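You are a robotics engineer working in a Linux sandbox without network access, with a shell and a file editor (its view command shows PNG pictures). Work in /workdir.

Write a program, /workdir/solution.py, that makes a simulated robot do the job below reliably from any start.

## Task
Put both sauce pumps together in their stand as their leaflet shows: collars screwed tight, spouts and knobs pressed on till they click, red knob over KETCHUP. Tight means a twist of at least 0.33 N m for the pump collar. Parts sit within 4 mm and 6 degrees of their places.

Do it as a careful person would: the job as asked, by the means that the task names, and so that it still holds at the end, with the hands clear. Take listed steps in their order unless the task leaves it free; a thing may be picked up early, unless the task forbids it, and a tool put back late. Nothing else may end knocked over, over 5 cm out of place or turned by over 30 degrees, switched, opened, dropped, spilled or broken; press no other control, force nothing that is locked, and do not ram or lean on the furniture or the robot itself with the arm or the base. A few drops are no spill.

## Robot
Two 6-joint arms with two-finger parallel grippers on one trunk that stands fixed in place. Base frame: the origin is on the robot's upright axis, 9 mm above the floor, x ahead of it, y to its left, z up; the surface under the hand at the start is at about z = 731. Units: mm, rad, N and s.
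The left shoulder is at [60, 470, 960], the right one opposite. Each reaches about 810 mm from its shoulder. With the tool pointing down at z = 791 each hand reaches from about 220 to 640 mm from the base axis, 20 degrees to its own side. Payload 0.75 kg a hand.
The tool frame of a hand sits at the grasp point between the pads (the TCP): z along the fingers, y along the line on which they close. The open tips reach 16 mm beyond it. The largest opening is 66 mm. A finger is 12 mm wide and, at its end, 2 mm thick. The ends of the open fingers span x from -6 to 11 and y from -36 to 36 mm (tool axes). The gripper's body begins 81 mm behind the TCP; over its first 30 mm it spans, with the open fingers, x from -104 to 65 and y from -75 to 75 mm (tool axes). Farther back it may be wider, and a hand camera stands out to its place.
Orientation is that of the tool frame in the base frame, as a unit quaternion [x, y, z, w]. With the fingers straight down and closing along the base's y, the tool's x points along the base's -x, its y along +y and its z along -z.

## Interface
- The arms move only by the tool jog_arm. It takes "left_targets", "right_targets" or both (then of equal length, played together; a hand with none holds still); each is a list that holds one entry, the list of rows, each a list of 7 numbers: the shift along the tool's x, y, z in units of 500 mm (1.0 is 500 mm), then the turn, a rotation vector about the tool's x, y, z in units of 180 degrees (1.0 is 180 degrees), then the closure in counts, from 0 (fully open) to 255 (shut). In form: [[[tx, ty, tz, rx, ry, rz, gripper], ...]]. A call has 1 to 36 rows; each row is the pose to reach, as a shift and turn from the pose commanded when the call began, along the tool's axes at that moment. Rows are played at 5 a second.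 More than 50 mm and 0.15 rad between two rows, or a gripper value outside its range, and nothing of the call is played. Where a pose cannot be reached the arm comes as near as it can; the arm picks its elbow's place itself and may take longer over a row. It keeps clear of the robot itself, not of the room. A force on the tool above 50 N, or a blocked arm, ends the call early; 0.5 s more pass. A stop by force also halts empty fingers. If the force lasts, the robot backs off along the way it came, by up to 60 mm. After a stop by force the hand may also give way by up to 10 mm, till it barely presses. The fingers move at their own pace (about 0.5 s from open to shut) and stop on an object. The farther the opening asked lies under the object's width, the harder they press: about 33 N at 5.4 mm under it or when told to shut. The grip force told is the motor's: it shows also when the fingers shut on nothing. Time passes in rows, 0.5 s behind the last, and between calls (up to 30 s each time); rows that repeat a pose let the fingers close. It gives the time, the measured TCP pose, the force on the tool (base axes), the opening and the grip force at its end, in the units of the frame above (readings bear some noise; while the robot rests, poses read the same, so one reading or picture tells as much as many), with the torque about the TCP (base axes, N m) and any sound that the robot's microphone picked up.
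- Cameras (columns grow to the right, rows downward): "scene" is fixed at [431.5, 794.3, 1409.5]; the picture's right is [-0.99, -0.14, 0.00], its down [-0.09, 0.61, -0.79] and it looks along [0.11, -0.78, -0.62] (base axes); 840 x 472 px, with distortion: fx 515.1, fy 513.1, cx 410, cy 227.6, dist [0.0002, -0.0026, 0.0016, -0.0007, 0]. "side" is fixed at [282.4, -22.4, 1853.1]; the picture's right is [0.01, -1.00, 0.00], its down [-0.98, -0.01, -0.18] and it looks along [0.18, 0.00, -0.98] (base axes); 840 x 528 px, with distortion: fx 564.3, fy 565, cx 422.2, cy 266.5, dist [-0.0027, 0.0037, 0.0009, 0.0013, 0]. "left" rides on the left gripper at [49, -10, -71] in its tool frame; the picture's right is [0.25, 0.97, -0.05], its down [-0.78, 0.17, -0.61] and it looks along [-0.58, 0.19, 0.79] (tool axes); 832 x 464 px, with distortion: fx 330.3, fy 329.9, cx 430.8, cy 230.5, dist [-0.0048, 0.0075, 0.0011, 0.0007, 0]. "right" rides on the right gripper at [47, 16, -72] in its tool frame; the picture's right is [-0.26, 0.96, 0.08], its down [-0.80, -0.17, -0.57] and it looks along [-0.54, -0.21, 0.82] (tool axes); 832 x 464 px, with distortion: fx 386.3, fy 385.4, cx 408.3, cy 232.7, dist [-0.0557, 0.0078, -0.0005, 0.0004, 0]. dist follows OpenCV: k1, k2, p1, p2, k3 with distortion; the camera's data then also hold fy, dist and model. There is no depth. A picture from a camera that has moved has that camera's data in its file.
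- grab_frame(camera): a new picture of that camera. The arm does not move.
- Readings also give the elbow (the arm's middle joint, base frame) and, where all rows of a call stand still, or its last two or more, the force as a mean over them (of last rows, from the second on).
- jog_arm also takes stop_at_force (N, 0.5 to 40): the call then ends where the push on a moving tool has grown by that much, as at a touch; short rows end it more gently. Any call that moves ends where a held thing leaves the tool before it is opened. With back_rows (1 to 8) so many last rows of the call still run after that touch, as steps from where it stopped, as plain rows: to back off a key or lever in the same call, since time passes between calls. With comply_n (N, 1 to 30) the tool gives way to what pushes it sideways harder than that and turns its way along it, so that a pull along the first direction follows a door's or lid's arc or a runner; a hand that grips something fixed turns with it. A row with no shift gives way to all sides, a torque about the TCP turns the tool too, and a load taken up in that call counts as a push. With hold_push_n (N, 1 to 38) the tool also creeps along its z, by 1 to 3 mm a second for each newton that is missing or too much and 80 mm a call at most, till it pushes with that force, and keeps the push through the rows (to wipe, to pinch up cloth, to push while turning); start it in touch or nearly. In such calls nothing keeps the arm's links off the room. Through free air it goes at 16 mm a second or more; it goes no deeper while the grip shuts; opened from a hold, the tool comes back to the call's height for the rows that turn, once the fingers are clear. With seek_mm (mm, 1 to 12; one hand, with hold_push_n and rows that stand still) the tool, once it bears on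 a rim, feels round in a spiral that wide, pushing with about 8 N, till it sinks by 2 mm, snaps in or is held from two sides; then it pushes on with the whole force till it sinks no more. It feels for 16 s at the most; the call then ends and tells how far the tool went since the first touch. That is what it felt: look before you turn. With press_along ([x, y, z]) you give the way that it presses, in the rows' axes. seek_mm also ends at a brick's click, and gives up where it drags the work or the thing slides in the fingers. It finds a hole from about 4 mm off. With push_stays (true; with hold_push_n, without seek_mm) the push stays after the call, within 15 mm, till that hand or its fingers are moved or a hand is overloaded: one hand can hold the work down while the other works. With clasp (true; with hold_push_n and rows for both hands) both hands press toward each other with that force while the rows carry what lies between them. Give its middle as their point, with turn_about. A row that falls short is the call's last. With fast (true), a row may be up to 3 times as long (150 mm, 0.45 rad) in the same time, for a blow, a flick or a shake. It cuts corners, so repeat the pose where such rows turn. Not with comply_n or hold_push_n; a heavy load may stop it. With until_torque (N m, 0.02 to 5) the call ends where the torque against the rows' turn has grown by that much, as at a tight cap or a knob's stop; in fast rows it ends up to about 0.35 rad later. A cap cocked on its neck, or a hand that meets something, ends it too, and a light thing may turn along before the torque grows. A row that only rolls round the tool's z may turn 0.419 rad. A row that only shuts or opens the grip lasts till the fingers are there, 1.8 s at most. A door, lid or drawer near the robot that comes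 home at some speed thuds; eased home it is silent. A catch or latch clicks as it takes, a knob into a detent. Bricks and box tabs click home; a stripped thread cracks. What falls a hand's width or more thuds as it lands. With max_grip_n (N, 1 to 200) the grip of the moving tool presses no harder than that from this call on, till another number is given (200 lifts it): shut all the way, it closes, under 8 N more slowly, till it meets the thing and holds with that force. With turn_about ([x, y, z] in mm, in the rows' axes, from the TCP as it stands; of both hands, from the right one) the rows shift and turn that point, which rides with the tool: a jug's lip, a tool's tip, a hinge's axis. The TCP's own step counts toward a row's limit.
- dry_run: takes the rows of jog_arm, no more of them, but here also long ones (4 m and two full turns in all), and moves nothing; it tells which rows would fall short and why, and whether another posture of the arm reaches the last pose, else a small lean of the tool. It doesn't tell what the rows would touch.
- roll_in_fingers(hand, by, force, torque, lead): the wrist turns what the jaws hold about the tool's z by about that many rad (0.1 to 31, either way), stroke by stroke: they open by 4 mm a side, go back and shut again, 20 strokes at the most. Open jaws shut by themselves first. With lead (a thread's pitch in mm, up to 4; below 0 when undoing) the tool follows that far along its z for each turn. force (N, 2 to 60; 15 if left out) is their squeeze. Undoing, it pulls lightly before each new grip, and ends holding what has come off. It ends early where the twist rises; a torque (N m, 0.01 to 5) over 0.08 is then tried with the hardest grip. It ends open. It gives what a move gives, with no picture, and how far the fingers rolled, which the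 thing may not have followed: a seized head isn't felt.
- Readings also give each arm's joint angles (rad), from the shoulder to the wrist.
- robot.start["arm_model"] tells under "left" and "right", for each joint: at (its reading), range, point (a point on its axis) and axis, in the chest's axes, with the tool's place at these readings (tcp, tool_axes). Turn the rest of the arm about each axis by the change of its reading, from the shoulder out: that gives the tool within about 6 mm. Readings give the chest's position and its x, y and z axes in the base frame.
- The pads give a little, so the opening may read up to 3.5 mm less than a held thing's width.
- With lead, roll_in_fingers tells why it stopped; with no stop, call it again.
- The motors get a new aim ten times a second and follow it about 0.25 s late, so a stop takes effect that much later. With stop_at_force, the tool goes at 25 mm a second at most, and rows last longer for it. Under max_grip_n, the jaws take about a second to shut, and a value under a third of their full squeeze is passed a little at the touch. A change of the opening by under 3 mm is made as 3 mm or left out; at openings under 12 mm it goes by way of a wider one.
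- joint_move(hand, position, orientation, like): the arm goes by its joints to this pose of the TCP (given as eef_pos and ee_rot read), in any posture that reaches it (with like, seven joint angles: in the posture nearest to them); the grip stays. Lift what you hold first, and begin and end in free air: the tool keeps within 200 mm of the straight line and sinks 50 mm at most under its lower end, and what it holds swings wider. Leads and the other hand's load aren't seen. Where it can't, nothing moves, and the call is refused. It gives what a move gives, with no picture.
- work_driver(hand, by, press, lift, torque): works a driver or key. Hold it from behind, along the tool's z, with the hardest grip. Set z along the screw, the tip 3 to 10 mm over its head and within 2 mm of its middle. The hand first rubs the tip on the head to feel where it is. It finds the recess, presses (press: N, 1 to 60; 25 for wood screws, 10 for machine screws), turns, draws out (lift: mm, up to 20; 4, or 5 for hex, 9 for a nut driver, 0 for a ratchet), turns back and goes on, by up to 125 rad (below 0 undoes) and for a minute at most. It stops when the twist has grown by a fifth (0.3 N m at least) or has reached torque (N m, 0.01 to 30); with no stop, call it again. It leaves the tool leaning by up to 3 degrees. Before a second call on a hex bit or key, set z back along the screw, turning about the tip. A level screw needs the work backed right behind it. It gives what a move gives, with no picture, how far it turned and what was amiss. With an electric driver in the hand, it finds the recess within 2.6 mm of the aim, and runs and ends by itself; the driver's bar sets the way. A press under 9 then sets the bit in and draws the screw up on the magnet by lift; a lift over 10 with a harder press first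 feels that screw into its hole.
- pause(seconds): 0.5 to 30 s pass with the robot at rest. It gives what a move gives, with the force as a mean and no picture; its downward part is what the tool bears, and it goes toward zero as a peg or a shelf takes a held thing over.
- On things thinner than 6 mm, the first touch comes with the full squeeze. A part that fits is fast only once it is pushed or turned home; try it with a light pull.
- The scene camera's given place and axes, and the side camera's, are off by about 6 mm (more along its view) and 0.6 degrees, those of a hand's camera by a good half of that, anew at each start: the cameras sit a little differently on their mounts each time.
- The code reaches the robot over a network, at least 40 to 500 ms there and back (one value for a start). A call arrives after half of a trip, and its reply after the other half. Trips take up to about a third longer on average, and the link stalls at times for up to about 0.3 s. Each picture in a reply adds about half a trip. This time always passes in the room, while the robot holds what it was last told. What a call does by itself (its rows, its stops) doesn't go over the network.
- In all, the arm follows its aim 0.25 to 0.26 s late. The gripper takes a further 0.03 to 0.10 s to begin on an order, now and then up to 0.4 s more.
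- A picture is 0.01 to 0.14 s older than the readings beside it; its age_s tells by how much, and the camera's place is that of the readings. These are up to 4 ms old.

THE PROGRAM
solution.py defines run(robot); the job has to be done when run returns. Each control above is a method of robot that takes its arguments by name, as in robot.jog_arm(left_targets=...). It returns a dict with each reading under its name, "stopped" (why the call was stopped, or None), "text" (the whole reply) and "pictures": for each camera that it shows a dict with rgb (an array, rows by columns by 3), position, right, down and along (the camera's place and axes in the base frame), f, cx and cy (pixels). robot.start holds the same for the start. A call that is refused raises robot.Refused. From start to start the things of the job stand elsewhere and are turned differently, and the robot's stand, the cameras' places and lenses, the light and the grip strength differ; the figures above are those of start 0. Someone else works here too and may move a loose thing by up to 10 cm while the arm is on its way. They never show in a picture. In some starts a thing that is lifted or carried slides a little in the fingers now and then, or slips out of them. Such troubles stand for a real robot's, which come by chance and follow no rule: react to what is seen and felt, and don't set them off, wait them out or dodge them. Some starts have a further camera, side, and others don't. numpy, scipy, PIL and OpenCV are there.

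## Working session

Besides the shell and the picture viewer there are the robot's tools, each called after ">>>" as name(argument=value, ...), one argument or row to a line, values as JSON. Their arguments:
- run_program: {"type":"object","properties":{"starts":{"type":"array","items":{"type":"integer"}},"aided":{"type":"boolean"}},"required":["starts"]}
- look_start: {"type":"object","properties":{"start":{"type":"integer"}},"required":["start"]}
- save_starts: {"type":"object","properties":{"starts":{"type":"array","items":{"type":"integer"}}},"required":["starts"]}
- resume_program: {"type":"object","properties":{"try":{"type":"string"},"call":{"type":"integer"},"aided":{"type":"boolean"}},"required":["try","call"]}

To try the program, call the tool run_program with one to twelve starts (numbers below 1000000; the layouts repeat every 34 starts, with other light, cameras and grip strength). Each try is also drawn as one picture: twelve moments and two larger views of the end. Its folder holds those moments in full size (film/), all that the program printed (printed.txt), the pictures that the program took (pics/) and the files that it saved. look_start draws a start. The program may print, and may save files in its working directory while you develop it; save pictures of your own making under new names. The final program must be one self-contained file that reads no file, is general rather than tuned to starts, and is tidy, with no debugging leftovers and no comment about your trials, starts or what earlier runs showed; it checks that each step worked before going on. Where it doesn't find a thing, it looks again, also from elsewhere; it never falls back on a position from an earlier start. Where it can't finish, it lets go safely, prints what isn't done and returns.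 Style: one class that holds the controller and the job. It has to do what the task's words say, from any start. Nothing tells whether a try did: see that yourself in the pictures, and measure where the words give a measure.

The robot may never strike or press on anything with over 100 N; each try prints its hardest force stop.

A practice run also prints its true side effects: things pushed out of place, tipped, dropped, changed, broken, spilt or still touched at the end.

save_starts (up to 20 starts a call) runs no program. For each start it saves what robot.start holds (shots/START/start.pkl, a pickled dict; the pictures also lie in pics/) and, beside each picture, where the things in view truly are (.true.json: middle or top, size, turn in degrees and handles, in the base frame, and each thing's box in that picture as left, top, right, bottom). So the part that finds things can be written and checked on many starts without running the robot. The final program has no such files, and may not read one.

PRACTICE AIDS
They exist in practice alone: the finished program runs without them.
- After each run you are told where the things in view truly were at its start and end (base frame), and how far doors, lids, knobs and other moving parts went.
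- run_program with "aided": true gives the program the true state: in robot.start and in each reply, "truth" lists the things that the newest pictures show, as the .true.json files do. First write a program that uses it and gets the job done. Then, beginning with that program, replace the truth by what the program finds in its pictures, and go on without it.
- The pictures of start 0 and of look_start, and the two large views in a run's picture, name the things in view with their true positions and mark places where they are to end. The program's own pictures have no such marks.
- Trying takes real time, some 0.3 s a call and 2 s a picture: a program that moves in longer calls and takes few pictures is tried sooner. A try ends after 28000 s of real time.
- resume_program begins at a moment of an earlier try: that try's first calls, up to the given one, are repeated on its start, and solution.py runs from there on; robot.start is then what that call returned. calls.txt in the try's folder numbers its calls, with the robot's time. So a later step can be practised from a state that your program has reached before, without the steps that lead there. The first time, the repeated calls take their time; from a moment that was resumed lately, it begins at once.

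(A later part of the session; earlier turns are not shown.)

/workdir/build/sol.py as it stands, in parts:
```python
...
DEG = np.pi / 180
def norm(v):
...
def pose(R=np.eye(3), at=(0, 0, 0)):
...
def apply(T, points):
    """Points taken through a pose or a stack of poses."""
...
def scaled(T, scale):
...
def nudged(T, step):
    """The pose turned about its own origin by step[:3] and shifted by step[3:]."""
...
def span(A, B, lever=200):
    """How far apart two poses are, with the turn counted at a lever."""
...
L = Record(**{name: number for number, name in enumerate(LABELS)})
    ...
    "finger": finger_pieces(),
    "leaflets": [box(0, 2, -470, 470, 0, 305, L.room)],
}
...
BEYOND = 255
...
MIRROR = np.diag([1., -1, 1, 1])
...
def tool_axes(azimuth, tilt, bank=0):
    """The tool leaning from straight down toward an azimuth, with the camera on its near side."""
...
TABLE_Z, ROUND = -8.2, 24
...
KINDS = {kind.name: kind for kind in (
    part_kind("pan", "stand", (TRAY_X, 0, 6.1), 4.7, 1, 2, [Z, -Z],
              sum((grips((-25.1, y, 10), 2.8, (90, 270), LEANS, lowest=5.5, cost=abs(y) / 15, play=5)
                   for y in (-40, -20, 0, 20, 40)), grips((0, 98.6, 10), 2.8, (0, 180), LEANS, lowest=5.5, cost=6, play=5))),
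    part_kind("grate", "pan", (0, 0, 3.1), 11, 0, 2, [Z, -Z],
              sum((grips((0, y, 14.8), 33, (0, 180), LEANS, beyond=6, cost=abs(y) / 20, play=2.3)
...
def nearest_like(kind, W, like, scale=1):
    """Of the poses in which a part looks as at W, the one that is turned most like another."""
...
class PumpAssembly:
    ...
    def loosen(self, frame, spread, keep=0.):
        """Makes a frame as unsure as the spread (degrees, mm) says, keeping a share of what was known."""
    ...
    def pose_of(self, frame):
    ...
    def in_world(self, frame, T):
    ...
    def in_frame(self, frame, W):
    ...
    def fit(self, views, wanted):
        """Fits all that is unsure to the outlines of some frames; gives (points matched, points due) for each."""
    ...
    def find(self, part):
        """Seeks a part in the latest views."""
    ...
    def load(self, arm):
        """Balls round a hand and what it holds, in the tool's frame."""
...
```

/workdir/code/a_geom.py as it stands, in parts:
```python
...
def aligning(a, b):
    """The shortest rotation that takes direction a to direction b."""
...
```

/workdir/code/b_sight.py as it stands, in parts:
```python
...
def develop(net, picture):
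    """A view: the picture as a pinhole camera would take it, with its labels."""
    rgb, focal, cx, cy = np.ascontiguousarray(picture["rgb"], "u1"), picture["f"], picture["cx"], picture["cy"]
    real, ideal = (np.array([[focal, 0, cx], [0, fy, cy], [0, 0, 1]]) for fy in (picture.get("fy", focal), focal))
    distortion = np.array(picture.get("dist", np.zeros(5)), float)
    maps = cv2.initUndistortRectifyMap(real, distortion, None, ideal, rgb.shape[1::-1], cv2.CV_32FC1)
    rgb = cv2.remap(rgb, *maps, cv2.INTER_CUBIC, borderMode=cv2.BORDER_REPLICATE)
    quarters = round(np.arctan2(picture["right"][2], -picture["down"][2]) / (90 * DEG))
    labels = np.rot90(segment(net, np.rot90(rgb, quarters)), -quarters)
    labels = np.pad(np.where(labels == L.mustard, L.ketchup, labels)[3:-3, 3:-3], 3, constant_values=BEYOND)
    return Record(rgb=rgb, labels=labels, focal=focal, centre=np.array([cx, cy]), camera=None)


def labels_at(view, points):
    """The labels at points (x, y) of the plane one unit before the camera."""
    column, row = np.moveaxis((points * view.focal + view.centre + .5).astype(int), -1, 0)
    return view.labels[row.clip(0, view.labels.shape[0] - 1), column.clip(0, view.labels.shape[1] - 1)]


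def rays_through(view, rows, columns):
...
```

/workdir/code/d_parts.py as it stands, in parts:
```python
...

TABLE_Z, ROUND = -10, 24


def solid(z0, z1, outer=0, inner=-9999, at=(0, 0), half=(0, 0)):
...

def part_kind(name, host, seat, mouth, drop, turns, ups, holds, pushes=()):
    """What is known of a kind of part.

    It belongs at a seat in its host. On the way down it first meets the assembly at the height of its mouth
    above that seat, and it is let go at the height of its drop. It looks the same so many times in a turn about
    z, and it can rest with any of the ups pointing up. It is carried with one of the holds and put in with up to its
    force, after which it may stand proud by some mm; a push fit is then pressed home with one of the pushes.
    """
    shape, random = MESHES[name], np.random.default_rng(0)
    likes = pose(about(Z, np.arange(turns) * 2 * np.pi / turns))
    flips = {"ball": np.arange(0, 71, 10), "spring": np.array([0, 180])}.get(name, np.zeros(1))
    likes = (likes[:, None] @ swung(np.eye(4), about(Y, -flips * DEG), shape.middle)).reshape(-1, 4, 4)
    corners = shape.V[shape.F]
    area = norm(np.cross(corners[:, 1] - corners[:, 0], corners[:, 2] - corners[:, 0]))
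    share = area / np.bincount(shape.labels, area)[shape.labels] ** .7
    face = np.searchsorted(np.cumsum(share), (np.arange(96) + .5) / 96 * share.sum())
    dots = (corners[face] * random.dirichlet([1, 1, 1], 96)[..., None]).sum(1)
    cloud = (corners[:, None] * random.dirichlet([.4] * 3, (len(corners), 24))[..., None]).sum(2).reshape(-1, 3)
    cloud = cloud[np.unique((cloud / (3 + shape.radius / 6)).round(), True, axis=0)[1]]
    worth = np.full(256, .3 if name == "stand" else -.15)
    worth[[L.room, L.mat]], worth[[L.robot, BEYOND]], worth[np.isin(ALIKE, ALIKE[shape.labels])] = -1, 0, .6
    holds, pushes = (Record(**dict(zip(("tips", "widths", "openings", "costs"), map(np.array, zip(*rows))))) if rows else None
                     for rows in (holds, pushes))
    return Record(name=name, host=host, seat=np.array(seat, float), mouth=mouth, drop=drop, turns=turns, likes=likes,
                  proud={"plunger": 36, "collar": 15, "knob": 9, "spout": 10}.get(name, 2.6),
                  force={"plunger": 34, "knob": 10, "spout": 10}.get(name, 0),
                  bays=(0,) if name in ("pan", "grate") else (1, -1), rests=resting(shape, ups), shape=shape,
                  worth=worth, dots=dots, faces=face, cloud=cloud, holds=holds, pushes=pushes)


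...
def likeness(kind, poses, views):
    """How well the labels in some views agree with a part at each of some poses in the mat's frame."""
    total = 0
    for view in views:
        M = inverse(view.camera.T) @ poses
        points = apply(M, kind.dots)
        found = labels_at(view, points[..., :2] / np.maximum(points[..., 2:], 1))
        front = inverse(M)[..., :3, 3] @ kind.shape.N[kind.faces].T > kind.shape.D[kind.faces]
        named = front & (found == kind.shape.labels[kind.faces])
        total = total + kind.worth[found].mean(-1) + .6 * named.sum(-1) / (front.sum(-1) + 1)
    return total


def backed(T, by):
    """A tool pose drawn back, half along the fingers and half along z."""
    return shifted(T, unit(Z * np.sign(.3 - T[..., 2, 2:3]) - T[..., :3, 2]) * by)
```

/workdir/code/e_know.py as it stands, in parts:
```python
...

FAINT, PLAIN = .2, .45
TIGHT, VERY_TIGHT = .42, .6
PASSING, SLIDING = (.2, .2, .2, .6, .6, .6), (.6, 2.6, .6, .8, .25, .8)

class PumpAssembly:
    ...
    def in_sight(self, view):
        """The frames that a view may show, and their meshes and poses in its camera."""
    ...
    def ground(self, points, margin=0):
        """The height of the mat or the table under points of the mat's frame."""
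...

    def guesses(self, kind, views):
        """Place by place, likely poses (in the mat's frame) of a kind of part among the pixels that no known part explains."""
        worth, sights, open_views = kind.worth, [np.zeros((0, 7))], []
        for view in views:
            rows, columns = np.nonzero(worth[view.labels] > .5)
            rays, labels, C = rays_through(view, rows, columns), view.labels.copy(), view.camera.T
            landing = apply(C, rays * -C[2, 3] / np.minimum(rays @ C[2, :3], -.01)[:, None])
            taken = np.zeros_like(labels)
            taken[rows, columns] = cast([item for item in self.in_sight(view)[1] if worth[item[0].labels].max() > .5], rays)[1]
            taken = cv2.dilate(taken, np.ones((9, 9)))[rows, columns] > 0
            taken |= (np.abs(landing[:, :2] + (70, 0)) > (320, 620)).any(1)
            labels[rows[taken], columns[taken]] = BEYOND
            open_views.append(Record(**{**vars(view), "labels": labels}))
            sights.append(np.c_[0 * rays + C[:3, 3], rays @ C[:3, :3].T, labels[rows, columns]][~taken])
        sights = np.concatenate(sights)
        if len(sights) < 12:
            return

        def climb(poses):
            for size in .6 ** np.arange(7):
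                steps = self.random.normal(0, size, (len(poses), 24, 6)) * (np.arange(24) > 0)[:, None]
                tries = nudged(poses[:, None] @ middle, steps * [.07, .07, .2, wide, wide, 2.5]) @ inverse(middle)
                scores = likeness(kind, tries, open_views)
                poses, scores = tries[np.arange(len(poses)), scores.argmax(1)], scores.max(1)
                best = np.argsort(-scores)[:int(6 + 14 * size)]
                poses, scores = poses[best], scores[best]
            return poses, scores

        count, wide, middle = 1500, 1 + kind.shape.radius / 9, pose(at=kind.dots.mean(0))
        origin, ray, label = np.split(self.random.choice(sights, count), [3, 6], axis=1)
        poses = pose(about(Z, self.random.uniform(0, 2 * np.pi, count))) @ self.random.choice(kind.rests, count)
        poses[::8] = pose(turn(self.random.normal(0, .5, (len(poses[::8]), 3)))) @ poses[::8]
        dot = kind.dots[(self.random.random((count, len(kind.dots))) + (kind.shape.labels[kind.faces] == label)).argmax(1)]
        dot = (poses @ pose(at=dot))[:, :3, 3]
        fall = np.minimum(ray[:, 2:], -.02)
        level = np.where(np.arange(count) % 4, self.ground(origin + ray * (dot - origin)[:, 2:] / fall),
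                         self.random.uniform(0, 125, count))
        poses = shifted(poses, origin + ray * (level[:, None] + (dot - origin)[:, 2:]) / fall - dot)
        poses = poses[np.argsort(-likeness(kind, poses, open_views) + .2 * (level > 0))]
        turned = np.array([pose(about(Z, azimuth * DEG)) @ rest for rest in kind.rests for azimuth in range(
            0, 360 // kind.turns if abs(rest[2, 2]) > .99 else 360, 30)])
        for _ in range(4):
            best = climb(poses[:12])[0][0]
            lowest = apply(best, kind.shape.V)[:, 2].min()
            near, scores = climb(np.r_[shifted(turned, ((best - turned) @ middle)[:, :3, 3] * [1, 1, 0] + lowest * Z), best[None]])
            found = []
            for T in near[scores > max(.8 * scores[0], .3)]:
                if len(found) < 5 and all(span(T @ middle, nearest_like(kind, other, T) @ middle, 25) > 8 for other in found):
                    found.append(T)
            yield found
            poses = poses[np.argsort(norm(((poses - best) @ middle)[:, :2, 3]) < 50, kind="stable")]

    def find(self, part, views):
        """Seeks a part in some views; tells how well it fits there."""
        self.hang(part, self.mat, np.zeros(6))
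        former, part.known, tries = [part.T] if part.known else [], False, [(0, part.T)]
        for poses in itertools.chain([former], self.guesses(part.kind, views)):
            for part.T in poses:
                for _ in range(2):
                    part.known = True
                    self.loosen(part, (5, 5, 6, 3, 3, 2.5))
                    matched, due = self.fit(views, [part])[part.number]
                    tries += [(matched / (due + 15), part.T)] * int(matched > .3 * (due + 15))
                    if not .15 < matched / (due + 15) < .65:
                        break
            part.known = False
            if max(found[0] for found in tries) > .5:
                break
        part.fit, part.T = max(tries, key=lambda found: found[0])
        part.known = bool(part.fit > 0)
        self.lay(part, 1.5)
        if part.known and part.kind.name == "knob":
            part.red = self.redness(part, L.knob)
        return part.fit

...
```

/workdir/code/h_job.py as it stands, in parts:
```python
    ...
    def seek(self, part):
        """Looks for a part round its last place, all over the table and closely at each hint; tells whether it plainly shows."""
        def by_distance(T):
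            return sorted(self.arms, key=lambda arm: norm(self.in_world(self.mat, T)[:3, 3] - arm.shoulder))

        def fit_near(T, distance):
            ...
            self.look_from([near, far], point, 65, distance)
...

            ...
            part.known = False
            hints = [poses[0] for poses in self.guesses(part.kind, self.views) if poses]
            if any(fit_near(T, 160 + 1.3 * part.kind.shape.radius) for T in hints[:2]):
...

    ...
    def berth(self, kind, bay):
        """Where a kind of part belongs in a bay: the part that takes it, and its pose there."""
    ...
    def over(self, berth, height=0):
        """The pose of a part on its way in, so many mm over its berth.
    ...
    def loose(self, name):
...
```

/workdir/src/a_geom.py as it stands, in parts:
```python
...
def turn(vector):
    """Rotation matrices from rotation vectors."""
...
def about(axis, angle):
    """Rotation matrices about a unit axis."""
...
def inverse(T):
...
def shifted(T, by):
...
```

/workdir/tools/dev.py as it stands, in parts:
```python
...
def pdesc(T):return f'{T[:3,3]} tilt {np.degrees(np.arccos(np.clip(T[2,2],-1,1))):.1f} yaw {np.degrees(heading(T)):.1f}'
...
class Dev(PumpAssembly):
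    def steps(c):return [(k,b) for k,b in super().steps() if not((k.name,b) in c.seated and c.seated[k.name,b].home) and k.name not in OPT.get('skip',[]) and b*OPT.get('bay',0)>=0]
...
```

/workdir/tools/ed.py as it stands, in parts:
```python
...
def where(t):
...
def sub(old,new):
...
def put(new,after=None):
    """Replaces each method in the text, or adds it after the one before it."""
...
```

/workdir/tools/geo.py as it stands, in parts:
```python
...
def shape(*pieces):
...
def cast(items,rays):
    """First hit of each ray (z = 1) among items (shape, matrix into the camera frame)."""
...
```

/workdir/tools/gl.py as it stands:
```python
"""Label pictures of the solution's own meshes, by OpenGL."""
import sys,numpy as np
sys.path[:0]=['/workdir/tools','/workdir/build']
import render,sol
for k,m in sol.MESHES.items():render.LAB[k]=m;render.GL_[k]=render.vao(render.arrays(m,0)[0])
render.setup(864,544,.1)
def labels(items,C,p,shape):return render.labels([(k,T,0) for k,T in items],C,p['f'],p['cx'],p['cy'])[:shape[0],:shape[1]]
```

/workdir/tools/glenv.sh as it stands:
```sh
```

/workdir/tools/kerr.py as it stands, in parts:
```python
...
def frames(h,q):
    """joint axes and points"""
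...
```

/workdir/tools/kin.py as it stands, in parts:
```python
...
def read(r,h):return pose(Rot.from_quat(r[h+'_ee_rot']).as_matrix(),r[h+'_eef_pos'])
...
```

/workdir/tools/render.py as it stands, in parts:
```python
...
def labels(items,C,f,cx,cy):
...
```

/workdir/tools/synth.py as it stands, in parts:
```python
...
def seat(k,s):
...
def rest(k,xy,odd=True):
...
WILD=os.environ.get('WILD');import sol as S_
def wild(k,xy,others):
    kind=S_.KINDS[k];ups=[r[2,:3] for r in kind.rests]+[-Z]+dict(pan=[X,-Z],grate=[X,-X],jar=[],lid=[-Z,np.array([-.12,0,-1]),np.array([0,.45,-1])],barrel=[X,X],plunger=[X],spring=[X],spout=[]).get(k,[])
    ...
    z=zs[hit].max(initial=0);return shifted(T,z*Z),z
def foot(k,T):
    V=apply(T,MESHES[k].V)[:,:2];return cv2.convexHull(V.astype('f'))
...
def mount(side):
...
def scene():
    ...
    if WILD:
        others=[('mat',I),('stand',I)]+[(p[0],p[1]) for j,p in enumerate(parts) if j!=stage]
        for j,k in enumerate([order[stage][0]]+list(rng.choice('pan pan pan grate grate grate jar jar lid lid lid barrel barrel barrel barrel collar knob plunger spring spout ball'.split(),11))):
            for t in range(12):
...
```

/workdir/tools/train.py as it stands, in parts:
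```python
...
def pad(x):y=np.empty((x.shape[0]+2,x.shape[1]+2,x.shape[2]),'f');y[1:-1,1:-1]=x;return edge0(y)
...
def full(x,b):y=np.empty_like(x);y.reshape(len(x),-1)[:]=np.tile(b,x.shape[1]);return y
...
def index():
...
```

View /workdir/v/a.png

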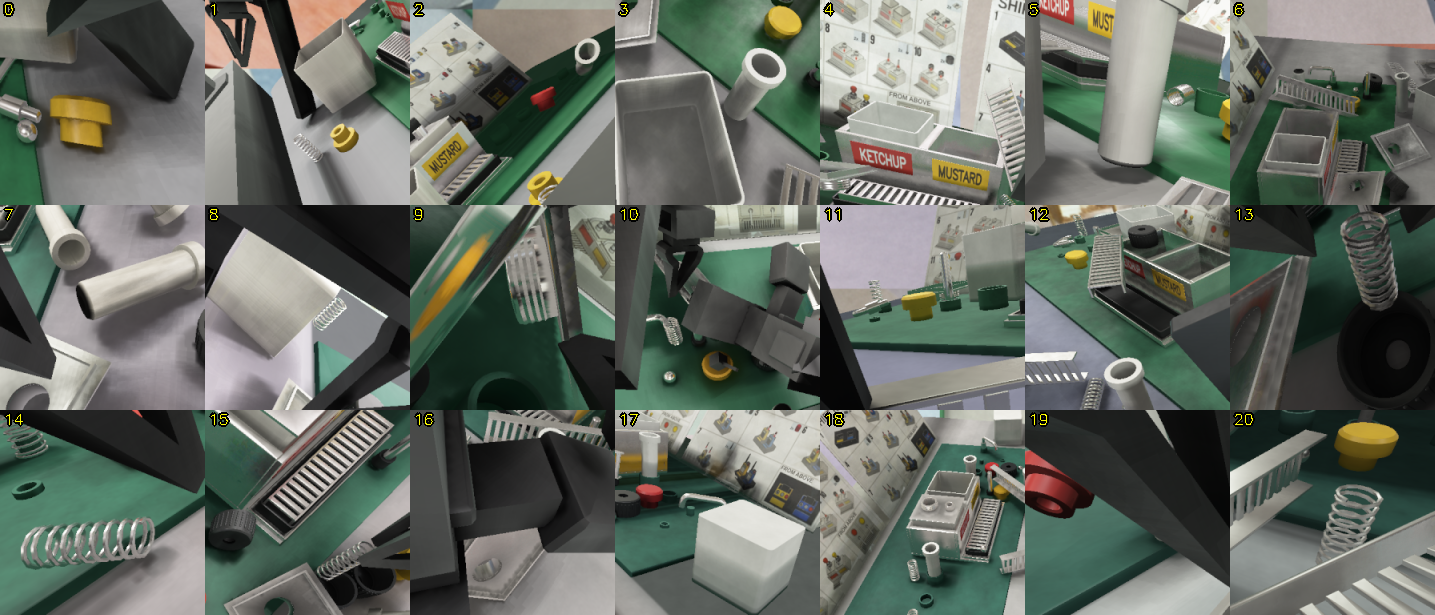

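```bash
cd /workdir && . tools/env.sh; pkill -f "synth.py 43"; ls data/syn* | wc -l; WILD=1 bgrun /tmp/s1.log python tools/synth.py 51 8; cat tools/tfind.py | cut -c1-300; cat tools/tdry.py | cut -c1-260; cat tools/tflip.py | cut -c1-260; grep -n "def labels" -A8 tools/gl.py | cut -c1-260; cat tools/build.py; ls runs/023_start110/*.pkl runs/022_start105/*.pkl | head -30
```

```text
25
"""python tools/tfind.py RUN.. [v=kind] [n=repeats]: repeats the survey's search with the built net"""
import dev,view,sys
from dev import *
def fresh(run):
    c=load(sorted(glob.glob(view.folder(run)+'/state_*put_in.pkl'))[0])
    for v in c.views:
        C=c.pose_of(v.camera);q=round(np.arctan2(C[2,0],-C[2,1])/(90*DEG));l=np.rot90(segment(c.net,np.rot90(v.rgb,q)),-q);v.labels=np.pad(np.where(l==L.mustard,L.ketchup,l)[3:-3,3:-3],3,constant_values=BEYOND)
    return c
if __name__=='__main__':
  o=dict(a.split('=') for a in sys.argv[1:] if '=' in a)
  for run in [a for a in sys.argv[1:] if '=' not in a]:
    c=fresh(run)
    for rep in range(int(o.get('n',1))):
        t=time.process_time()
        for p in c.parts[1:]:p.known=False
        for p in c.parts[1:]:
            if p.kind.name==o.get('v'):
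                for T in c.guesses(p.kind,c.views):print('  guess',pdesc(T))
            c.find(p,c.views)
        print(run,f'{time.process_time()-t:.0f}s mean {np.mean([p.fit for p in c.parts[1:]]):.2f}',*[f"{p.kind.name[:3]}:{p.fit:.2f}{apply(p.T,p.kind.shape.middle).astype(int).tolist()}t{np.degrees(np.arccos(p.T[2,2].clip(-1,1))):.0f}".replace(' ','') for p in c.parts[1:] if p.fit<float(o.get('lim',
import dev,tplan,time,sys,view
from dev import *
def scene(n):
    k=view.items_of(f'boot/shots_{n}/looks.pkl')[-1]
    c=PumpAssembly(Record(start=pickle.load(open(f'/workdir/shots/{n}/start.pkl','rb'))));st=[f for f in k['frames'] if f[0]=='stand'][0];c.mat.T=st[1];c.surveyed=True;c.offsets[0]=np.log(st[2])
    for kind in KINDS.values():
        fs=[f for f in k['frames'] if f[0]==kind.name]
        for i,_ in enumerate(kind.bays):
            part=c.add_frame(c.mat,c.in_frame(c.mat,fs[i][1]) if i<len(fs) else pose(at=(-230,len(c.parts)*60%500-250,-8))@kind.rests[0],np.zeros(6),kind.name);part.kind,part.bay,part.misses,part.picks,part.doubted=kind,None,0,0,False;c.parts.append(part);c.la
    return c
if __name__=='__main__':
  for r in sys.argv[1:]:
    c=load(sorted(glob.glob(f'{view.folder(r)}/state_*put_in.pkl'))[0]) if '_' in r else scene(r)
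    for p in c.parts:
        if not p.known:p.known=True;p.T=pose(at=(-220,0,-8))
    print(r,c.mat.T[:2,3].round(),' '.join(f'{o[0]}{o[1]:+}:{o[2]}{o[3] if len(o)>3 else ""}' for o in tplan.dry(c,len(sys.argv)==2) if len(o)<4 or o[2]=='FAIL' or o[2]>14 or len(o[3])),flush=True)
from tdry import *
for n in (3,):
    c=scene(n)
    for name,up in (('pan',-Z),('grate',-Z),('lid',-Z),("lid",X),("lid",Y),('jar',X),('pan',X),('grate',X)):
        p=c.loose(name)[0];T=p.T;row=[]
        for at,yaw in(((-240,0,-10),0),((-240,150,-10),60),((-240,-200,-10),100)):
            p.T=pose(about(Z,yaw*DEG),at)@resting(p.kind.shape,[up])[0];t=time.process_time();sp=c.spots(p,True) if name in("pan","grate","lid") else None
            pl=c.plan(p,sp,99) if sp is not None else c.plan(p,c.in_world(c.stand,pose(at=(-93,0,8) if name in('pan','grate') else (0,54,8 if name=='jar' else 100)))[None],4);row.append(f'{pl.cost:.1f}{"*"*(pl.spot is not None)} ({time.process_time()-t:.0f}s)'
        p.T=T;print(n,name,up,*row)
7:def labels(items,C,p,shape):return render.labels([(k,T,0) for k,T in items],C,p['f'],p['cx'],p['cy'])[:shape[0],:shape[1]]
"""python tools/build.py [NET] -> /workdir/build/sol.py"""
import sys,glob,os,lzma,base64,numpy as np
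sys.path.insert(0,'/workdir/tools');os.makedirs('/workdir/build',exist_ok=True)
if len(sys.argv)>1:
    import train
    _,ints,sc=train.quantise(np.load(f'/workdir/data/{sys.argv[1]}.npy'))
    raw=b''.join(sc[2*k].tobytes()+sc[2*k+1].tobytes()+q.tobytes() for k,q in enumerate(ints))
    t=base64.b85encode(lzma.compress(raw,lzma.FORMAT_XZ,filters=[dict(id=lzma.FILTER_LZMA2,preset=9|lzma.PRESET_EXTREME,lc=0,lp=0,pb=0)])).decode()
    open('/workdir/build/weights.txt','w').write('WEIGHTS = """\n'+'\n'.join(t[i:i+120] for i in range(0,len(t),120))+'\n"""\n')
s=''.join(open(f).read() for f in sorted(glob.glob('/workdir/code/*.py')))
open('/workdir/build/sol.tmp','w').write(s+(open('/workdir/build/weights.txt').read() if os.path.exists('/workdir/build/weights.txt') else ''));os.replace('/workdir/build/sol.tmp','/workdir/build/sol.py')
compile(s,'sol','exec');print(s.count('\n'),'lines',os.path.getsize('/workdir/build/sol.py'),'bytes')
runs/022_start105/calls.pkl
runs/023_start110/calls.pkl
runs/023_start110/looks.pkl
runs/023_start110/state_0022_pick.pkl
runs/023_start110/state_0022_put_in.pkl
runs/023_start110/state_0030_insert.pkl
runs/023_start110/state_0037_recover.pkl
runs/023_start110/state_0040_seek.pkl
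runs/023_start110/state_0051_recover.pkl
runs/023_start110/state_0051_seek.pkl
runs/023_start110/state_0057_recover.pkl
runs/023_start110/state_0057_seek.pkl
runs/023_start110/state_0063_recover.pkl
runs/023_start110/state_0063_seek.pkl
runs/023_start110/state_0067_recover.pkl
runs/023_start110/state_0067_seek.pkl
runs/023_start110/state_0078_recover.pkl
runs/023_start110/state_0078_seek.pkl
runs/023_start110/state_0086_seek.pkl
runs/023_start110/state_0092_seek.pkl
runs/023_start110/state_0096_recover.pkl
runs/023_start110/state_0096_seek.pkl
runs/023_start110/state_0125_recover.pkl
runs/023_start110/state_0125_seek.pkl
runs/023_start110/state_0135_seek.pkl
runs/023_start110/state_0139_recover.pkl
runs/023_start110/state_0139_seek.pkl
runs/023_start110/state_0149_recover.pkl
runs/023_start110/state_0149_seek.pkl
runs/023_start110/state_0155_recover.pkl
```

```bash
cd /workdir && . tools/env.sh; cat > tools/twild.py <<'E'
"""python tools/twild.py make | [kinds] [views=2] [v=1] : pose search on drawn label maps of parts in wild poses"""
from tdry import *
import sol as S_,copy
rng=np.random.default_rng(1);Un=rng.uniform;G=rng.normal
def make():
    import gl
    src=open('/workdir/tools/synth.py').read();exec(src[src.index('def wild('):src.index('def foot(')].replace('-8.2','-10').replace('u>.93','u>1'),globals());cases=[]
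    for j,name in enumerate(('pan grate jar lid '*18+'barrel collar knob plunger spring spout '*7+'ball '*3).split()):
        n=int(rng.integers(34));c=scene(n)
        for kind,bay in c.steps():
            if kind.name==name:break
            b=c.berth(kind,bay);c.seat(c.loose(kind.name)[0],b,b.T)
        p=c.loose(name)[0];others=[('mat',np.eye(4))]+[(f.shape,c.in_frame(c.mat,c.pose_of(f))) for f in c.parts if f is not p];near=rng.random()<.4
        for t in range(30):
            xy=c.in_frame(c.mat,c.over(c.berth(kind,bay)))[:2,3]+G(0,25,2) if near else np.array([Un(-300,20),Un(-400,400)]);T,z=wild(name,xy,others)
            if near or z<20:break
        if near and name in('pan','grate','jar','lid','barrel') and rng.random()<.4:T=nudged(c.in_frame(c.mat,c.in_world(c.berth(kind,bay).host,c.berth(kind,bay).T)),G(0,1,6)*[.05,.05,.03,2,2,1]+[0,0,0,0,0,4])
        p.T=T;point=apply(c.pose_of(p),p.kind.shape.middle);views=[]
        for arm,rise,d,err in zip(sorted(c.arms,key=lambda a:norm(point-a.shoulder)),(65,40),(300,160+p.kind.shape.radius),(30,5)):
            at=point+G(0,err,3)*[1,1,0];R=tool_axes(np.arctan2(*(at-arm.shoulder)[1::-1])+G(0,.2),(52-rise+G(0,8))*DEG);eye=at-R@arm.mount[:3,2]*(d+Un(0,60));H=pose(R,eye-R@arm.mount[:3,3]);C=H@arm.mount
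            items=[(f.shape,scaled(c.pose_of(f),c.scale)) for f in c.frames if f.shape not in(None,'finger','leaflets')]+[('finger',H@s@pose(at=33*Y)) for s in(np.eye(4),MIRROR)]
            l=gl.labels(items,C,dict(f=360,cx=416,cy=232),(464,832));w=[cv2.resize(G(0,.7,(24,42)).astype('f'),(832,464),interpolation=cv2.INTER_CUBIC) for _ in range(2)];yy,xx=np.mgrid[:464,:832].astype('f')
            l=cv2.remap(np.ascontiguousarray(l),xx+w[0],yy+w[1],cv2.INTER_NEAREST);l=np.pad(np.where(l==L.mustard,L.ketchup,l)[3:-3,3:-3],3,constant_values=BEYOND)
            views.append((cv2.imencode('.png',l)[1],c.in_frame(c.mat,nudged(C,G(0,1,6)*[.001,.001,.001,.3,.3,.3]))))
        cases.append((name,{k:v for k,v in vars(c).items() if k not in('robot','net')},p.number,T,views))
    pickle.dump(cases,gzip.open('/workdir/data/wild.pkl','wb'))
if sys.argv[1:]==['make']:make();sys.exit()
o=dict(a.split('=') for a in sys.argv[1:] if '=' in a);kinds=[a for a in sys.argv[1:] if '=' not in a];res={}
for j,(name,d,number,T,views) in enumerate(pickle.load(gzip.open('/workdir/data/wild.pkl'))):
    if kinds and name not in kinds and str(j) not in kinds:continue
    c=object.__new__(PumpAssembly);vars(c).update(d);c.random=np.random.default_rng(int(o.get('seed',0)))
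    for q in c.parts:q.kind=KINDS.get(q.kind.name,STAND)
    p=c.frames[number];p.known=False
    c.views=[Record(labels=cv2.imdecode(l,0),rgb=np.zeros((464,832,3),'u1'),focal=360,centre=np.array([416,232]),moves=-1,camera=Record(parent=c.mat,T=C,slot=None,arm=None)) for l,C in views][:int(o.get('views',2))]
    seen=[int((p.kind.worth[v.labels]>.5).sum()) for v in c.views];t=time.process_time();c.find(p,c.views);m=pose(at=p.kind.shape.middle);e=span(nearest_like(p.kind,p.T,T)@m,T@m,40) if p.known else 999
    r=res.setdefault(name,[0,0,0,0]);r[0]+=e<4;r[1]+=1;r[2]+=e>=4 and p.fit>PLAIN;r[3]+=time.process_time()-t
    if e>=4 and 'v' in o:
        f=p.fit;F=p.T;p.T=T;p.known=True;c.loosen(p,(1,1,1,1,1,1));a,b=c.fit(c.views,[p])[number];print(j,name,seen,f'err {e:.0f} fit {f:.2f} true fit {a/(b+15):.2f}',pdesc(T),'|',pdesc(F))
print({k:f'{v[0]}/{v[1]} false {v[2]} {v[3]/v[1]:.1f}s' for k,v in res.items()})
E
time python tools/twild.py make && time python tools/twild.py
```

```text
Traceback (most recent call last):
  File "/workdir/tools/twild.py", line 27, in <module>
    if sys.argv[1:]==['make']:make();sys.exit()
                              ~~~~^^
  File "/workdir/tools/twild.py", line 9, in make
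    n=int(rng.integers(34));c=scene(n)
                              ~~~~~^^^
  File "/workdir/tools/tdry.py", line 4, in scene
    k=view.items_of(f'boot/shots_{n}/looks.pkl')[-1]
      ~~~~~~~~~~~~~^^^^^^^^^^^^^^^^^^^^^^^^^^^^^
  File "/workdir/tools/view.py", line 9, in items_of
    with open(path,'rb') as f:
         ~~~~^^^^^^^^^^^
FileNotFoundError: [Errno 2] No such file or directory: 'boot/shots_30/looks.pkl'

real	0m2.093s
user	0m1.624s
sys	0m0.219s
```

```bash
cd /workdir && . tools/env.sh; sed -i 's/n=int(rng.integers(34))/n=int(rng.integers(30))/' tools/twild.py; time python tools/twild.py make && time python tools/twild.py
```

```text
{'pan': '10/18 false 1 0.6s', 'grate': '8/18 false 7 0.5s', 'jar': '4/18 false 6 1.2s', 'lid': '4/18 false 0 0.9s', 'barrel': '4/7 false 1 0.2s', 'collar': '4/7 false 0 0.6s', 'knob': '7/7 false 0 0.1s', 'plunger': '6/7 false 0 0.3s', 'spring': '7/7 false 0 0.1s', 'spout': '1/7 false 1 0.7s', 'ball': '3/3 false 0 0.1s'}
real	0m9.098s
user	0m7.735s
sys	0m0.410s

real	1m15.975s
user	1m14.630s
sys	0m0.106s
```

```bash
cd /workdir && . tools/env.sh; rm -rf bak/code_023; cp -r code bak/code_023; cat > /tmp/e1.py <<'E'
from ed import *
sub('''def labels_at(view, points):
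    """The labels at points (x, y) of the plane one unit before the camera."""
    column, row = np.moveaxis((points * view.focal + view.centre + .5).astype(int), -1, 0)
    return view.labels[row.clip(0, view.labels.shape[0] - 1), column.clip(0, view.labels.shape[1] - 1)]
''','''def pixels_at(view, points):
    """The rows and columns of points (x, y) of the plane one unit before the camera."""
    column, row = np.moveaxis((points * view.focal + view.centre + .5).astype(int), -1, 0)
    return row.clip(0, view.labels.shape[0] - 1), column.clip(0, view.labels.shape[1] - 1)


def labels_at(view, points):
    return view.labels[pixels_at(view, points)]


def flattened(points):
    return points[..., :2] / np.maximum(points[..., 2:], 1)
''')
sub('''        points = apply(M, kind.dots)
        found = labels_at(view, points[..., :2] / np.maximum(points[..., 2:], 1))
        front = inverse(M)[..., :3, 3] @ kind.shape.N[kind.faces].T > kind.shape.D[kind.faces]
        named = front & (found == kind.shape.labels[kind.faces])
        total = total + kind.worth[found].mean(-1) + .6 * named.sum(-1) / (front.sum(-1) + 1)
    return total
''','''        points = apply(M, kind.dots)
        rows, columns = pixels_at(view, flattened(points))
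        found = np.where(points[..., 2] < view.depth[rows, columns] + 4, view.labels[rows, columns], BEYOND)
        front = inverse(M)[..., :3, 3] @ kind.shape.N[kind.faces].T > kind.shape.D[kind.faces]
        named = front & (found == kind.shape.labels[kind.faces])
        total = total + kind.worth[found].mean(-1) + .6 * named.sum(-1) / (front.sum(-1) + 1)
    return total


def coverage(kind, poses, views):
    """How well a part at each of some poses covers the hints in some views: pixels on the borders of its labels."""
    total, compass = 0, about(Z, np.arange(12) * np.pi / 6)[:, :2, 0].T.astype("f")
    for view in views:
        points = apply(inverse(view.camera.T) @ poses[:, None], kind.corners).astype("f")
        nearest = points[..., 2].min(2)[:, view.pieces]
        outside = (view.hints @ compass - (flattened(points) @ compass).max(2)[:, view.pieces]).max(2) * nearest
        shows = (nearest > 15) & (nearest < view.depth[pixels_at(view, view.hints)] + 4)
        total = total + (shows / (1 + outside.clip(0) / (1 + kind.shape.radius / 25))).sum(1) / 40
    return total
''')
sub('''    worth = np.full(256, .3''','''    pieces, rays = np.unique(ALIKE[shape.labels]), random.normal(size=(3, 32))
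    extremes = [V[(V @ rays).argmax(0)] for V in (corners[ALIKE[shape.labels] == piece].reshape(-1, 3) for piece in pieces)]
    worth = np.full(256, .3''')
sub("worth=worth, dots=dots,","worth=worth, pieces=pieces, corners=np.array(extremes), dots=dots,")
sub("centre=np.array([cx, cy]), camera=None)","centre=np.array([cx, cy]), camera=None,\n                  depth=np.broadcast_to(1e4, labels.shape))")
put('''    def unexplained(self, kind, view):
        """A view without those labels of a kind of part that known parts explain, and with the depth of what is built."""
        worth, labels, C, (frames, items) = kind.worth, view.labels.copy(), view.camera.T, self.in_sight(view)
        rows, columns = np.nonzero(worth[labels] > .5)
        rays, taken = rays_through(view, rows, columns), np.zeros_like(labels)
        landing = apply(C, rays * -C[2, 3] / np.minimum(rays @ C[2, :3], -.01)[:, None])
        taken[rows, columns] = cast([item for item in items if worth[item[0].labels].max() > .5], rays)[1]
        taken = (cv2.dilate(taken, np.ones((9, 9)))[rows, columns] > 0) | (np.abs(landing[:, :2] + (40, 0)) > (350, 620)).any(1)
        labels[rows[taken], columns[taken]] = BEYOND
        border = cv2.morphologyEx(labels, cv2.MORPH_GRADIENT, np.ones((5, 5)))[rows, columns] > 0
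        hints = self.random.permutation(np.flatnonzero(border & ~taken))[::2][:40]
        pieces = np.searchsorted(kind.pieces, ALIKE[labels[rows[hints], columns[hints]]])
        sights = np.c_[0 * rays + C[:3, 3], rays @ C[:3, :3].T, labels[rows, columns]][~taken]
        grid = np.mgrid[4:labels.shape[0]:8, 4:labels.shape[1]:8]
        built = [item for frame, item in zip(frames, items) if frame is self.stand or getattr(frame, "bay", None) is not None]
        depth = cv2.erode(cast(built, rays_through(view, *grid.reshape(2, -1)))[0].reshape(grid[0].shape).astype("f"), None)
        depth = cv2.resize(depth, labels.shape[::-1], interpolation=cv2.INTER_NEAREST)
        labels[np.isin(labels, STAND.shape.labels) & (worth[labels] < 0)] = L.room
        return Record(**{**vars(view), "labels": labels, "depth": depth}, sights=sights, hints=rays[hints, :2], pieces=pieces)

''',after='ground')
put('''    def guesses(self, kind, views):
        """Place by place, likely poses (in the mat's frame) of a kind of part among the pixels that no known part explains."""
        views, effort = [self.unexplained(kind, view) for view in views], max(round(EFFORT / len(views)), 1)
        sights, wide, middle = np.concatenate([view.sights for view in views]), 1 + kind.shape.radius / 9, pose(at=kind.dots.mean(0))
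        if len(sights) < 12:
            return

        def score(poses):
            points = apply(poses, kind.corners.reshape(-1, 3)[::3])
            height = (points[..., 2] - self.ground(points)).min(1)
            return likeness(kind, poses, views) + COVER * coverage(kind, poses, views) + np.interp(height, [-30, -2, 3, 20], [-1, 0, 0, -.05]) * len(views)

        def distinct(poses, apart, most):
            found = []
            while len(poses) and len(found) < most:
                found.append(poses[0])
                twins = poses[0] @ kind.likes[:None if kind.name != "ball" else 1] @ middle
                turned = np.einsum("aij,bij->ab", poses[:, :3, :3], twins[:, :3, :3]).max(1) < 1 + 2 * np.cos(apart)
                poses = poses[turned & (kind.name != "ball") | (norm((poses @ middle - twins[0])[:, :3, 3]) > 30 * apart)]
            return np.array(found)

        def climb(poses):
            for size in .7 ** np.arange(9):
                steps = self.random.normal(0, size, (len(poses), 16, 6)) * (np.arange(16) > 0)[:, None]
                steps[:, ::2] *= [.2, .2, 1, 1, 1, .2]
                tries = nudged(poses[:, None] @ middle, steps * [.25, .25, .25, wide, wide, wide]) @ inverse(middle)
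                scores = score(tries.reshape(-1, 4, 4)).reshape(len(poses), -1)
                poses = tries[np.arange(len(poses)), scores.argmax(1)][np.argsort(-scores.max(1))]
                poses = distinct(poses, .3, int(5 + 14 * effort * size ** 2))
            return poses

        count = 1500 * effort
        origin, ray, label = np.split(self.random.choice(sights, count), [3, 6], axis=1)
        poses = pose(about(Z, self.random.uniform(0, 2 * np.pi, count))) @ self.random.choice(kind.rests, count)
        poses[1200:] = pose(turn(self.random.normal(0, self.random.choice([.15, .4, 1.5], (count - 1200, 1)) * np.ones(3)))) @ poses[1200:]
        poses = shifted(poses, -apply(poses, kind.corners.reshape(-1, 3))[..., 2:].min(1) * Z)
        dot = kind.dots[(self.random.random((count, len(kind.dots))) + (kind.shape.labels[kind.faces] == label)).argmax(1)]
        dot = (poses @ pose(at=dot))[:, :3, 3]
        fall = np.minimum(ray[:, 2:], -.02)
        level = np.where(np.arange(count) < 900, self.ground(origin + ray * (dot - origin)[:, 2:] / fall),
                         TABLE_Z + 140 * self.random.random(count) ** 2)
        poses = shifted(poses, origin + ray * (level[:, None] + (dot - origin)[:, 2:]) / fall - dot)
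        poses = np.r_[poses, [self.in_frame(self.mat, self.in_world(berth.host, berth.T)) for berth in (self.berth(kind, bay) for bay in kind.bays)]]
        poses = poses[np.argsort(-score(poses))]
        turned = np.array([pose(about(Z, azimuth * DEG)) @ rest for rest in kind.rests for azimuth in range(
            0, 360 // kind.turns if abs(rest[2, 2]) > .99 else 360, 30)])
        quarters = middle @ pose(Rotation.create_group("O").as_matrix()) @ inverse(middle)
        for _ in range(4):
            best = climb(distinct(poses[:99 * effort], .4, 12 * effort))
            lowest = apply(best[0], kind.shape.V)[:, 2].min()
            near = climb(np.r_[shifted(turned, ((best[0] - turned) @ middle)[:, :3, 3] * [1, 1, 0] + lowest * Z), best, (best[0] @ quarters)[:24 * (effort > 1)]])
            scores = score(near)
            yield near[scores > max(.8 * scores[0], .3)]
            poses = poses[np.argsort(norm(((poses - best[0]) @ middle)[:, :2, 3]) < 50, kind="stable")]

''',after='unexplained')
sub("FAINT, PLAIN = .2, .45\n","FAINT, PLAIN = .2, .45\nEFFORT, COVER = 10, 1.5\n")
sub("self.views) if poses]","self.views) if len(poses)]")
E
python /tmp/e1.py && python tools/build.py && sed -i 's/moves=-1,camera/moves=-1,depth=np.broadcast_to(1e4,(464,832)),camera/; s/^for j,(name,d,number/for k in o:\n    if k.isupper():setattr(S_,k,eval(o[k]))\nfor j,(name,d,number/' tools/twild.py && time python tools/twild.py pan grate jar lid spout v=1 | cut -c1-200
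```

```text
2032 lines 443345 bytes
2 jar [19740, 32034] err 63 fit 0.51 true fit 0.83 [ 0.7 56.2 12.5] tilt 5.1 yaw -1.8 | [-40.8  56.6  60.6] tilt 95.6 yaw -3.0
9 grate [4312, 5912] err 5 fit 0.78 true fit 0.78 [-128.   366.5   48.7] tilt 131.8 yaw 163.8 | [-124.2  367.7   45.3] tilt 131.9 yaw 165.0
14 jar [27962, 53930] err 125 fit 0.67 true fit 0.79 [ -23.2 -376.    45.2] tilt 43.0 yaw 28.0 | [  35.9 -354.6  111.9] tilt 137.1 yaw -168.2
17 grate [10484, 10283] err 24 fit 0.66 true fit 0.78 [-69.5 -90.8 100.8] tilt 131.5 yaw -178.7 | [-65.4 -97.  100.8] tilt 162.7 yaw -127.4
26 jar [19466, 26414] err 126 fit 0.77 true fit 0.77 [  7.2 107.5 129. ] tilt 90.0 yaw -48.8 | [-63.2  46.6 130.1] tilt 90.0 yaw 130.9
30 jar [17442, 25992] err 63 fit 0.65 true fit 0.85 [-286.3  -68.7   44. ] tilt 90.0 yaw -10.3 | [-341.6 -104.8   45.9] tilt 91.4 yaw -99.6
33 grate [7409, 10827] err 8 fit 0.69 true fit 0.83 [-116.4 -328.9   36.8] tilt 121.2 yaw -145.1 | [-121.8 -326.1   39.2] tilt 109.3 yaw -147.4
34 jar [19830, 36919] err 58 fit 0.55 true fit 0.79 [-23.   -6.8 129. ] tilt 90.0 yaw 19.1 | [-22.6  -6.4 128.1] tilt 89.6 yaw 101.9
41 grate [4866, 9748] err 19 fit 0.54 true fit 0.84 [-248.4   98.4   20.8] tilt 90.0 yaw 39.0 | [-261.4  111.7   23.2] tilt 95.7 yaw -140.5
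46 jar [23988, 38867] err 125 fit 0.61 true fit 0.66 [  30.8 -350.7   65.8] tilt 84.1 yaw -32.9 | [ -26.  -279.    73.2] tilt 95.5 yaw -69.3
50 jar [39436, 22407] err 119 fit 0.46 true fit 0.80 [ 0.1 52.6 12.4] tilt 4.5 yaw -1.6 | [ 11.1  48.  110.4] tilt 165.3 yaw 151.0
51 lid [8637, 9153] err 125 fit 0.86 true fit 0.85 [-273.   361.2   28.1] tilt 149.2 yaw -137.3 | [-273.1  361.6   28.7] tilt 149.7 yaw 41.4
53 grate [9367, 10993] err 34 fit 0.69 true fit 0.75 [ -38.4 -286.9   50. ] tilt 132.2 yaw 145.6 | [ -32.3 -285.9   53.1] tilt 163.5 yaw 159.6
55 lid [8601, 14357] err 126 fit 0.86 true fit 0.86 [-225.3  251.9   12.5] tilt 180.0 yaw -53.5 | [-225.4  252.3   14.6] tilt 180.0 yaw -168.7
58 jar [17012, 39282] err 61 fit 0.62 true fit 0.73 [-31.5  93.7 176. ] tilt 180.0 yaw 72.7 | [-45.3  49.7 131.3] tilt 93.1 yaw 72.7
61 grate [6867, 12043] err 5 fit 0.78 true fit 0.83 [-204.3  243.3   23.6] tilt 166.1 yaw -41.4 | [-203.5  244.1   23.6] tilt 172.1 yaw -15.7
67 lid [16640, 17128] err 125 fit 0.81 true fit 0.80 [-240.3  -18.2   18.1] tilt 155.8 yaw 54.8 | [-240.3  -17.5   18.9] tilt 156.3 yaw -124.1
70 jar [13195, 25359] err 125 fit 0.69 true fit 0.86 [-205.8  149.7   14. ] tilt 25.4 yaw -48.7 | [-244.   138.2   98.1] tilt 154.1 yaw -100.5
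{'pan': '18/18 false 0 0.8s', 'grate': '12/18 false 6 0.8s', 'jar': '9/18 false 9 1.1s', 'lid': '15/18 false 3 1.1s', 'spout': '7/7 false 0 0.7s'}
real	1m17.450s
user	1m15.652s
sys	0m0.152s
```

```bash
cd /workdir && . tools/env.sh; cat > /tmp/e2.py <<'E'
from ed import *
sub('''        front = inverse(M)[..., :3, 3] @ kind.shape.N[kind.faces].T > kind.shape.D[kind.faces]
        named = front & (found == kind.shape.labels[kind.faces])
''','''        front = kind.visible[((inverse(M)[..., :3, 3] - kind.shape.middle) @ COMPASS.T).argmax(-1)]
        named = front & (found == kind.names)
''')
sub("(kind.shape.labels[kind.faces] == label)","(kind.names == label)")
sub("faces=face,","names=shape.labels[face], visible=visibility(shape, dots),")
sub("    pieces, rays = np.unique(ALIKE[shape.labels]), random.normal(size=(3, 32))\n","    pieces = np.unique(ALIKE[shape.labels])\n")
sub("V[(V @ rays).argmax(0)]","V[(V @ COMPASS[::3].T).argmax(0)]")
sub("TABLE_Z, ROUND = -10, 24\n","TABLE_Z, ROUND = -10, 24\nCOMPASS = about(Z, 2.4 * np.arange(96)) @ about(Y, np.arccos(np.linspace(-.99, .99, 96))) @ Z\n")
sub("def part_kind(",'''def visibility(shape, dots):
    """For each direction of the compass, which of some dots on a mesh can be seen from there."""
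    found = []
    for way in COMPASS:
        M = pose(aligning(way, -Z), 250 * Z) @ pose(at=-shape.middle)
        points = apply(M, dots)
        found.append(cast([(shape, M)], points / points[:, 2:])[0] > points[:, 2] - .5)
    return np.array(found)


def part_kind(''')
sub("total, compass = 0,","total, ways = 0,");sub("view.hints @ compass - (flattened(points) @ compass)","view.hints @ ways - (flattened(points) @ ways)")
sub("scores > max(.8 * scores[0], .3)","scores > max(KEEP * scores[0], .3)");sub("EFFORT, COVER = 10, 1.5","EFFORT, COVER, KEEP = 10, 1.5, .9")
E
python /tmp/e2.py && python tools/build.py && time python tools/twild.py grate jar v=1 | cut -c1-200; python tools/twild.py grate jar COVER=.8
```

```text
2043 lines 443816 bytes
17 grate [10484, 10283] err 29 fit 0.66 true fit 0.78 [-69.5 -90.8 100.8] tilt 131.5 yaw -178.7 | [-64.1 -92.9 103.1] tilt 168.1 yaw -86.2
18 jar [20525, 45744] err 125 fit 0.69 true fit 0.75 [ 26.1  28.  129. ] tilt 90.0 yaw -114.2 | [-58.8  65.1 130. ] tilt 89.7 yaw 65.2
33 grate [7409, 10827] err 6 fit 0.74 true fit 0.83 [-116.4 -328.9   36.8] tilt 121.2 yaw -145.1 | [-113.3 -329.8   31.5] tilt 117.6 yaw -147.4
41 grate [4866, 9748] err 4 fit 0.63 true fit 0.84 [-248.4   98.4   20.8] tilt 90.0 yaw 39.0 | [-250.3   98.1   23.2] tilt 95.9 yaw -140.6
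50 jar [39436, 22407] err 65 fit 0.52 true fit 0.80 [ 0.1 52.6 12.4] tilt 4.5 yaw -1.6 | [ 6.7 98.6 62.2] tilt 92.9 yaw -4.7
54 jar [27973, 22273] err 125 fit 0.62 true fit 0.85 [ -9.9  97.3 184. ] tilt 127.8 yaw -4.5 | [-82.8  89.2 127.6] tilt 52.7 yaw -162.9
66 jar [19915, 36251] err 83 fit 0.53 true fit 0.78 [  3.5 115.6 134. ] tilt 90.0 yaw 137.8 | [ 12.8  47.3 128.5] tilt 87.6 yaw -39.3
{'grate': '15/18 false 3 0.7s', 'jar': '14/18 false 4 1.0s'}
{'grate': '16/18 false 2 0.7s', 'jar': '15/18 false 3 0.9s'}
real	0m34.021s
user	0m32.880s
sys	0m0.163s
```

```bash
cd /workdir && . tools/env.sh; cat > /tmp/e3.py <<'E'
from ed import *
sub('''        found = np.where(points[..., 2] < view.depth[rows, columns] + 4, view.labels[rows, columns], BEYOND)
        front = kind.visible[((inverse(M)[..., :3, 3] - kind.shape.middle) @ COMPASS.T).argmax(-1)]
        named = front & (found == kind.names)
        total = total + kind.worth[found].mean(-1) + .6 * named.sum(-1) / (front.sum(-1) + 1)
''','''        found, clear = view.labels[rows, columns], points[..., 2] < view.depth[rows, columns] + 4
        front = clear & kind.visible[((inverse(M)[..., :3, 3] - kind.shape.middle) @ COMPASS.T).argmax(-1)]
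        total = (total + (kind.worth[found] * clear).sum(-1) / (clear.sum(-1) + 2)
                 + .6 * (front & (found == kind.names)).sum(-1) / (front.sum(-1) + 1))
''')
sub("EFFORT, COVER, KEEP = 10, 1.5, .9","EFFORT, COVER, KEEP, STOP = 14, 1., .9, .6");sub("if max(found[0] for found in tries) > .5:","if max(found[0] for found in tries) > STOP:")
sub("if not .15 < matched / (due + 15) < .65:","if not .15 < matched / (due + 15) < .75:")
E
python /tmp/e3.py && python tools/build.py && time python tools/twild.py v=1 | cut -c1-200; python tools/twild.py pan grate jar barrel views=1
```

```text
2043 lines 443854 bytes
14 jar [27962, 53930] err 57 fit 0.58 true fit 0.79 [ -23.2 -376.    45.2] tilt 43.0 yaw 28.0 | [ -23.1 -375.7   44.5] tilt 42.3 yaw -69.7
19 lid [10195, 20836] err 126 fit 0.82 true fit 0.83 [-21.4  49.6 152.7] tilt 126.6 yaw 170.0 | [-20.4  49.9 150.8] tilt 127.5 yaw -10.5
33 grate [7409, 10827] err 25 fit 0.73 true fit 0.83 [-116.4 -328.9   36.8] tilt 121.2 yaw -145.1 | [-111.3 -328.1   36.8] tilt 155.8 yaw -118.6
34 jar [19830, 36919] err 61 fit 0.45 true fit 0.79 [-23.   -6.8 129. ] tilt 90.0 yaw 19.1 | [-48.2 -64.2 128.9] tilt 97.2 yaw 102.8
41 grate [4866, 9748] err 25 fit 0.63 true fit 0.84 [-248.4   98.4   20.8] tilt 90.0 yaw 39.0 | [-264.2  118.    21. ] tilt 89.9 yaw -141.1
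51 lid [8637, 9153] err 126 fit 0.86 true fit 0.85 [-273.   361.2   28.1] tilt 149.2 yaw -137.3 | [-273.3  361.4   29.2] tilt 149.6 yaw 41.1
55 lid [8601, 14357] err 126 fit 0.88 true fit 0.86 [-225.3  251.9   12.5] tilt 180.0 yaw -53.5 | [-225.4  252.3   14.6] tilt 180.0 yaw 180.0
58 jar [17012, 39282] err 61 fit 0.59 true fit 0.73 [-31.5  93.7 176. ] tilt 180.0 yaw 72.7 | [-46.   49.  131.9] tilt 92.5 yaw -107.6
{'pan': '18/18 false 0 0.8s', 'grate': '16/18 false 2 0.9s', 'jar': '15/18 false 3 1.4s', 'lid': '15/18 false 3 1.3s', 'barrel': '7/7 false 0 0.8s', 'collar': '7/7 false 0 0.8s', 'knob': '7/7 false 0 
{'pan': '10/18 false 8 1.1s', 'grate': '4/18 false 14 1.2s', 'jar': '12/18 false 6 1.2s', 'barrel': '2/7 false 5 0.9s'}
real	1m52.715s
user	1m49.685s
sys	0m0.231s
```

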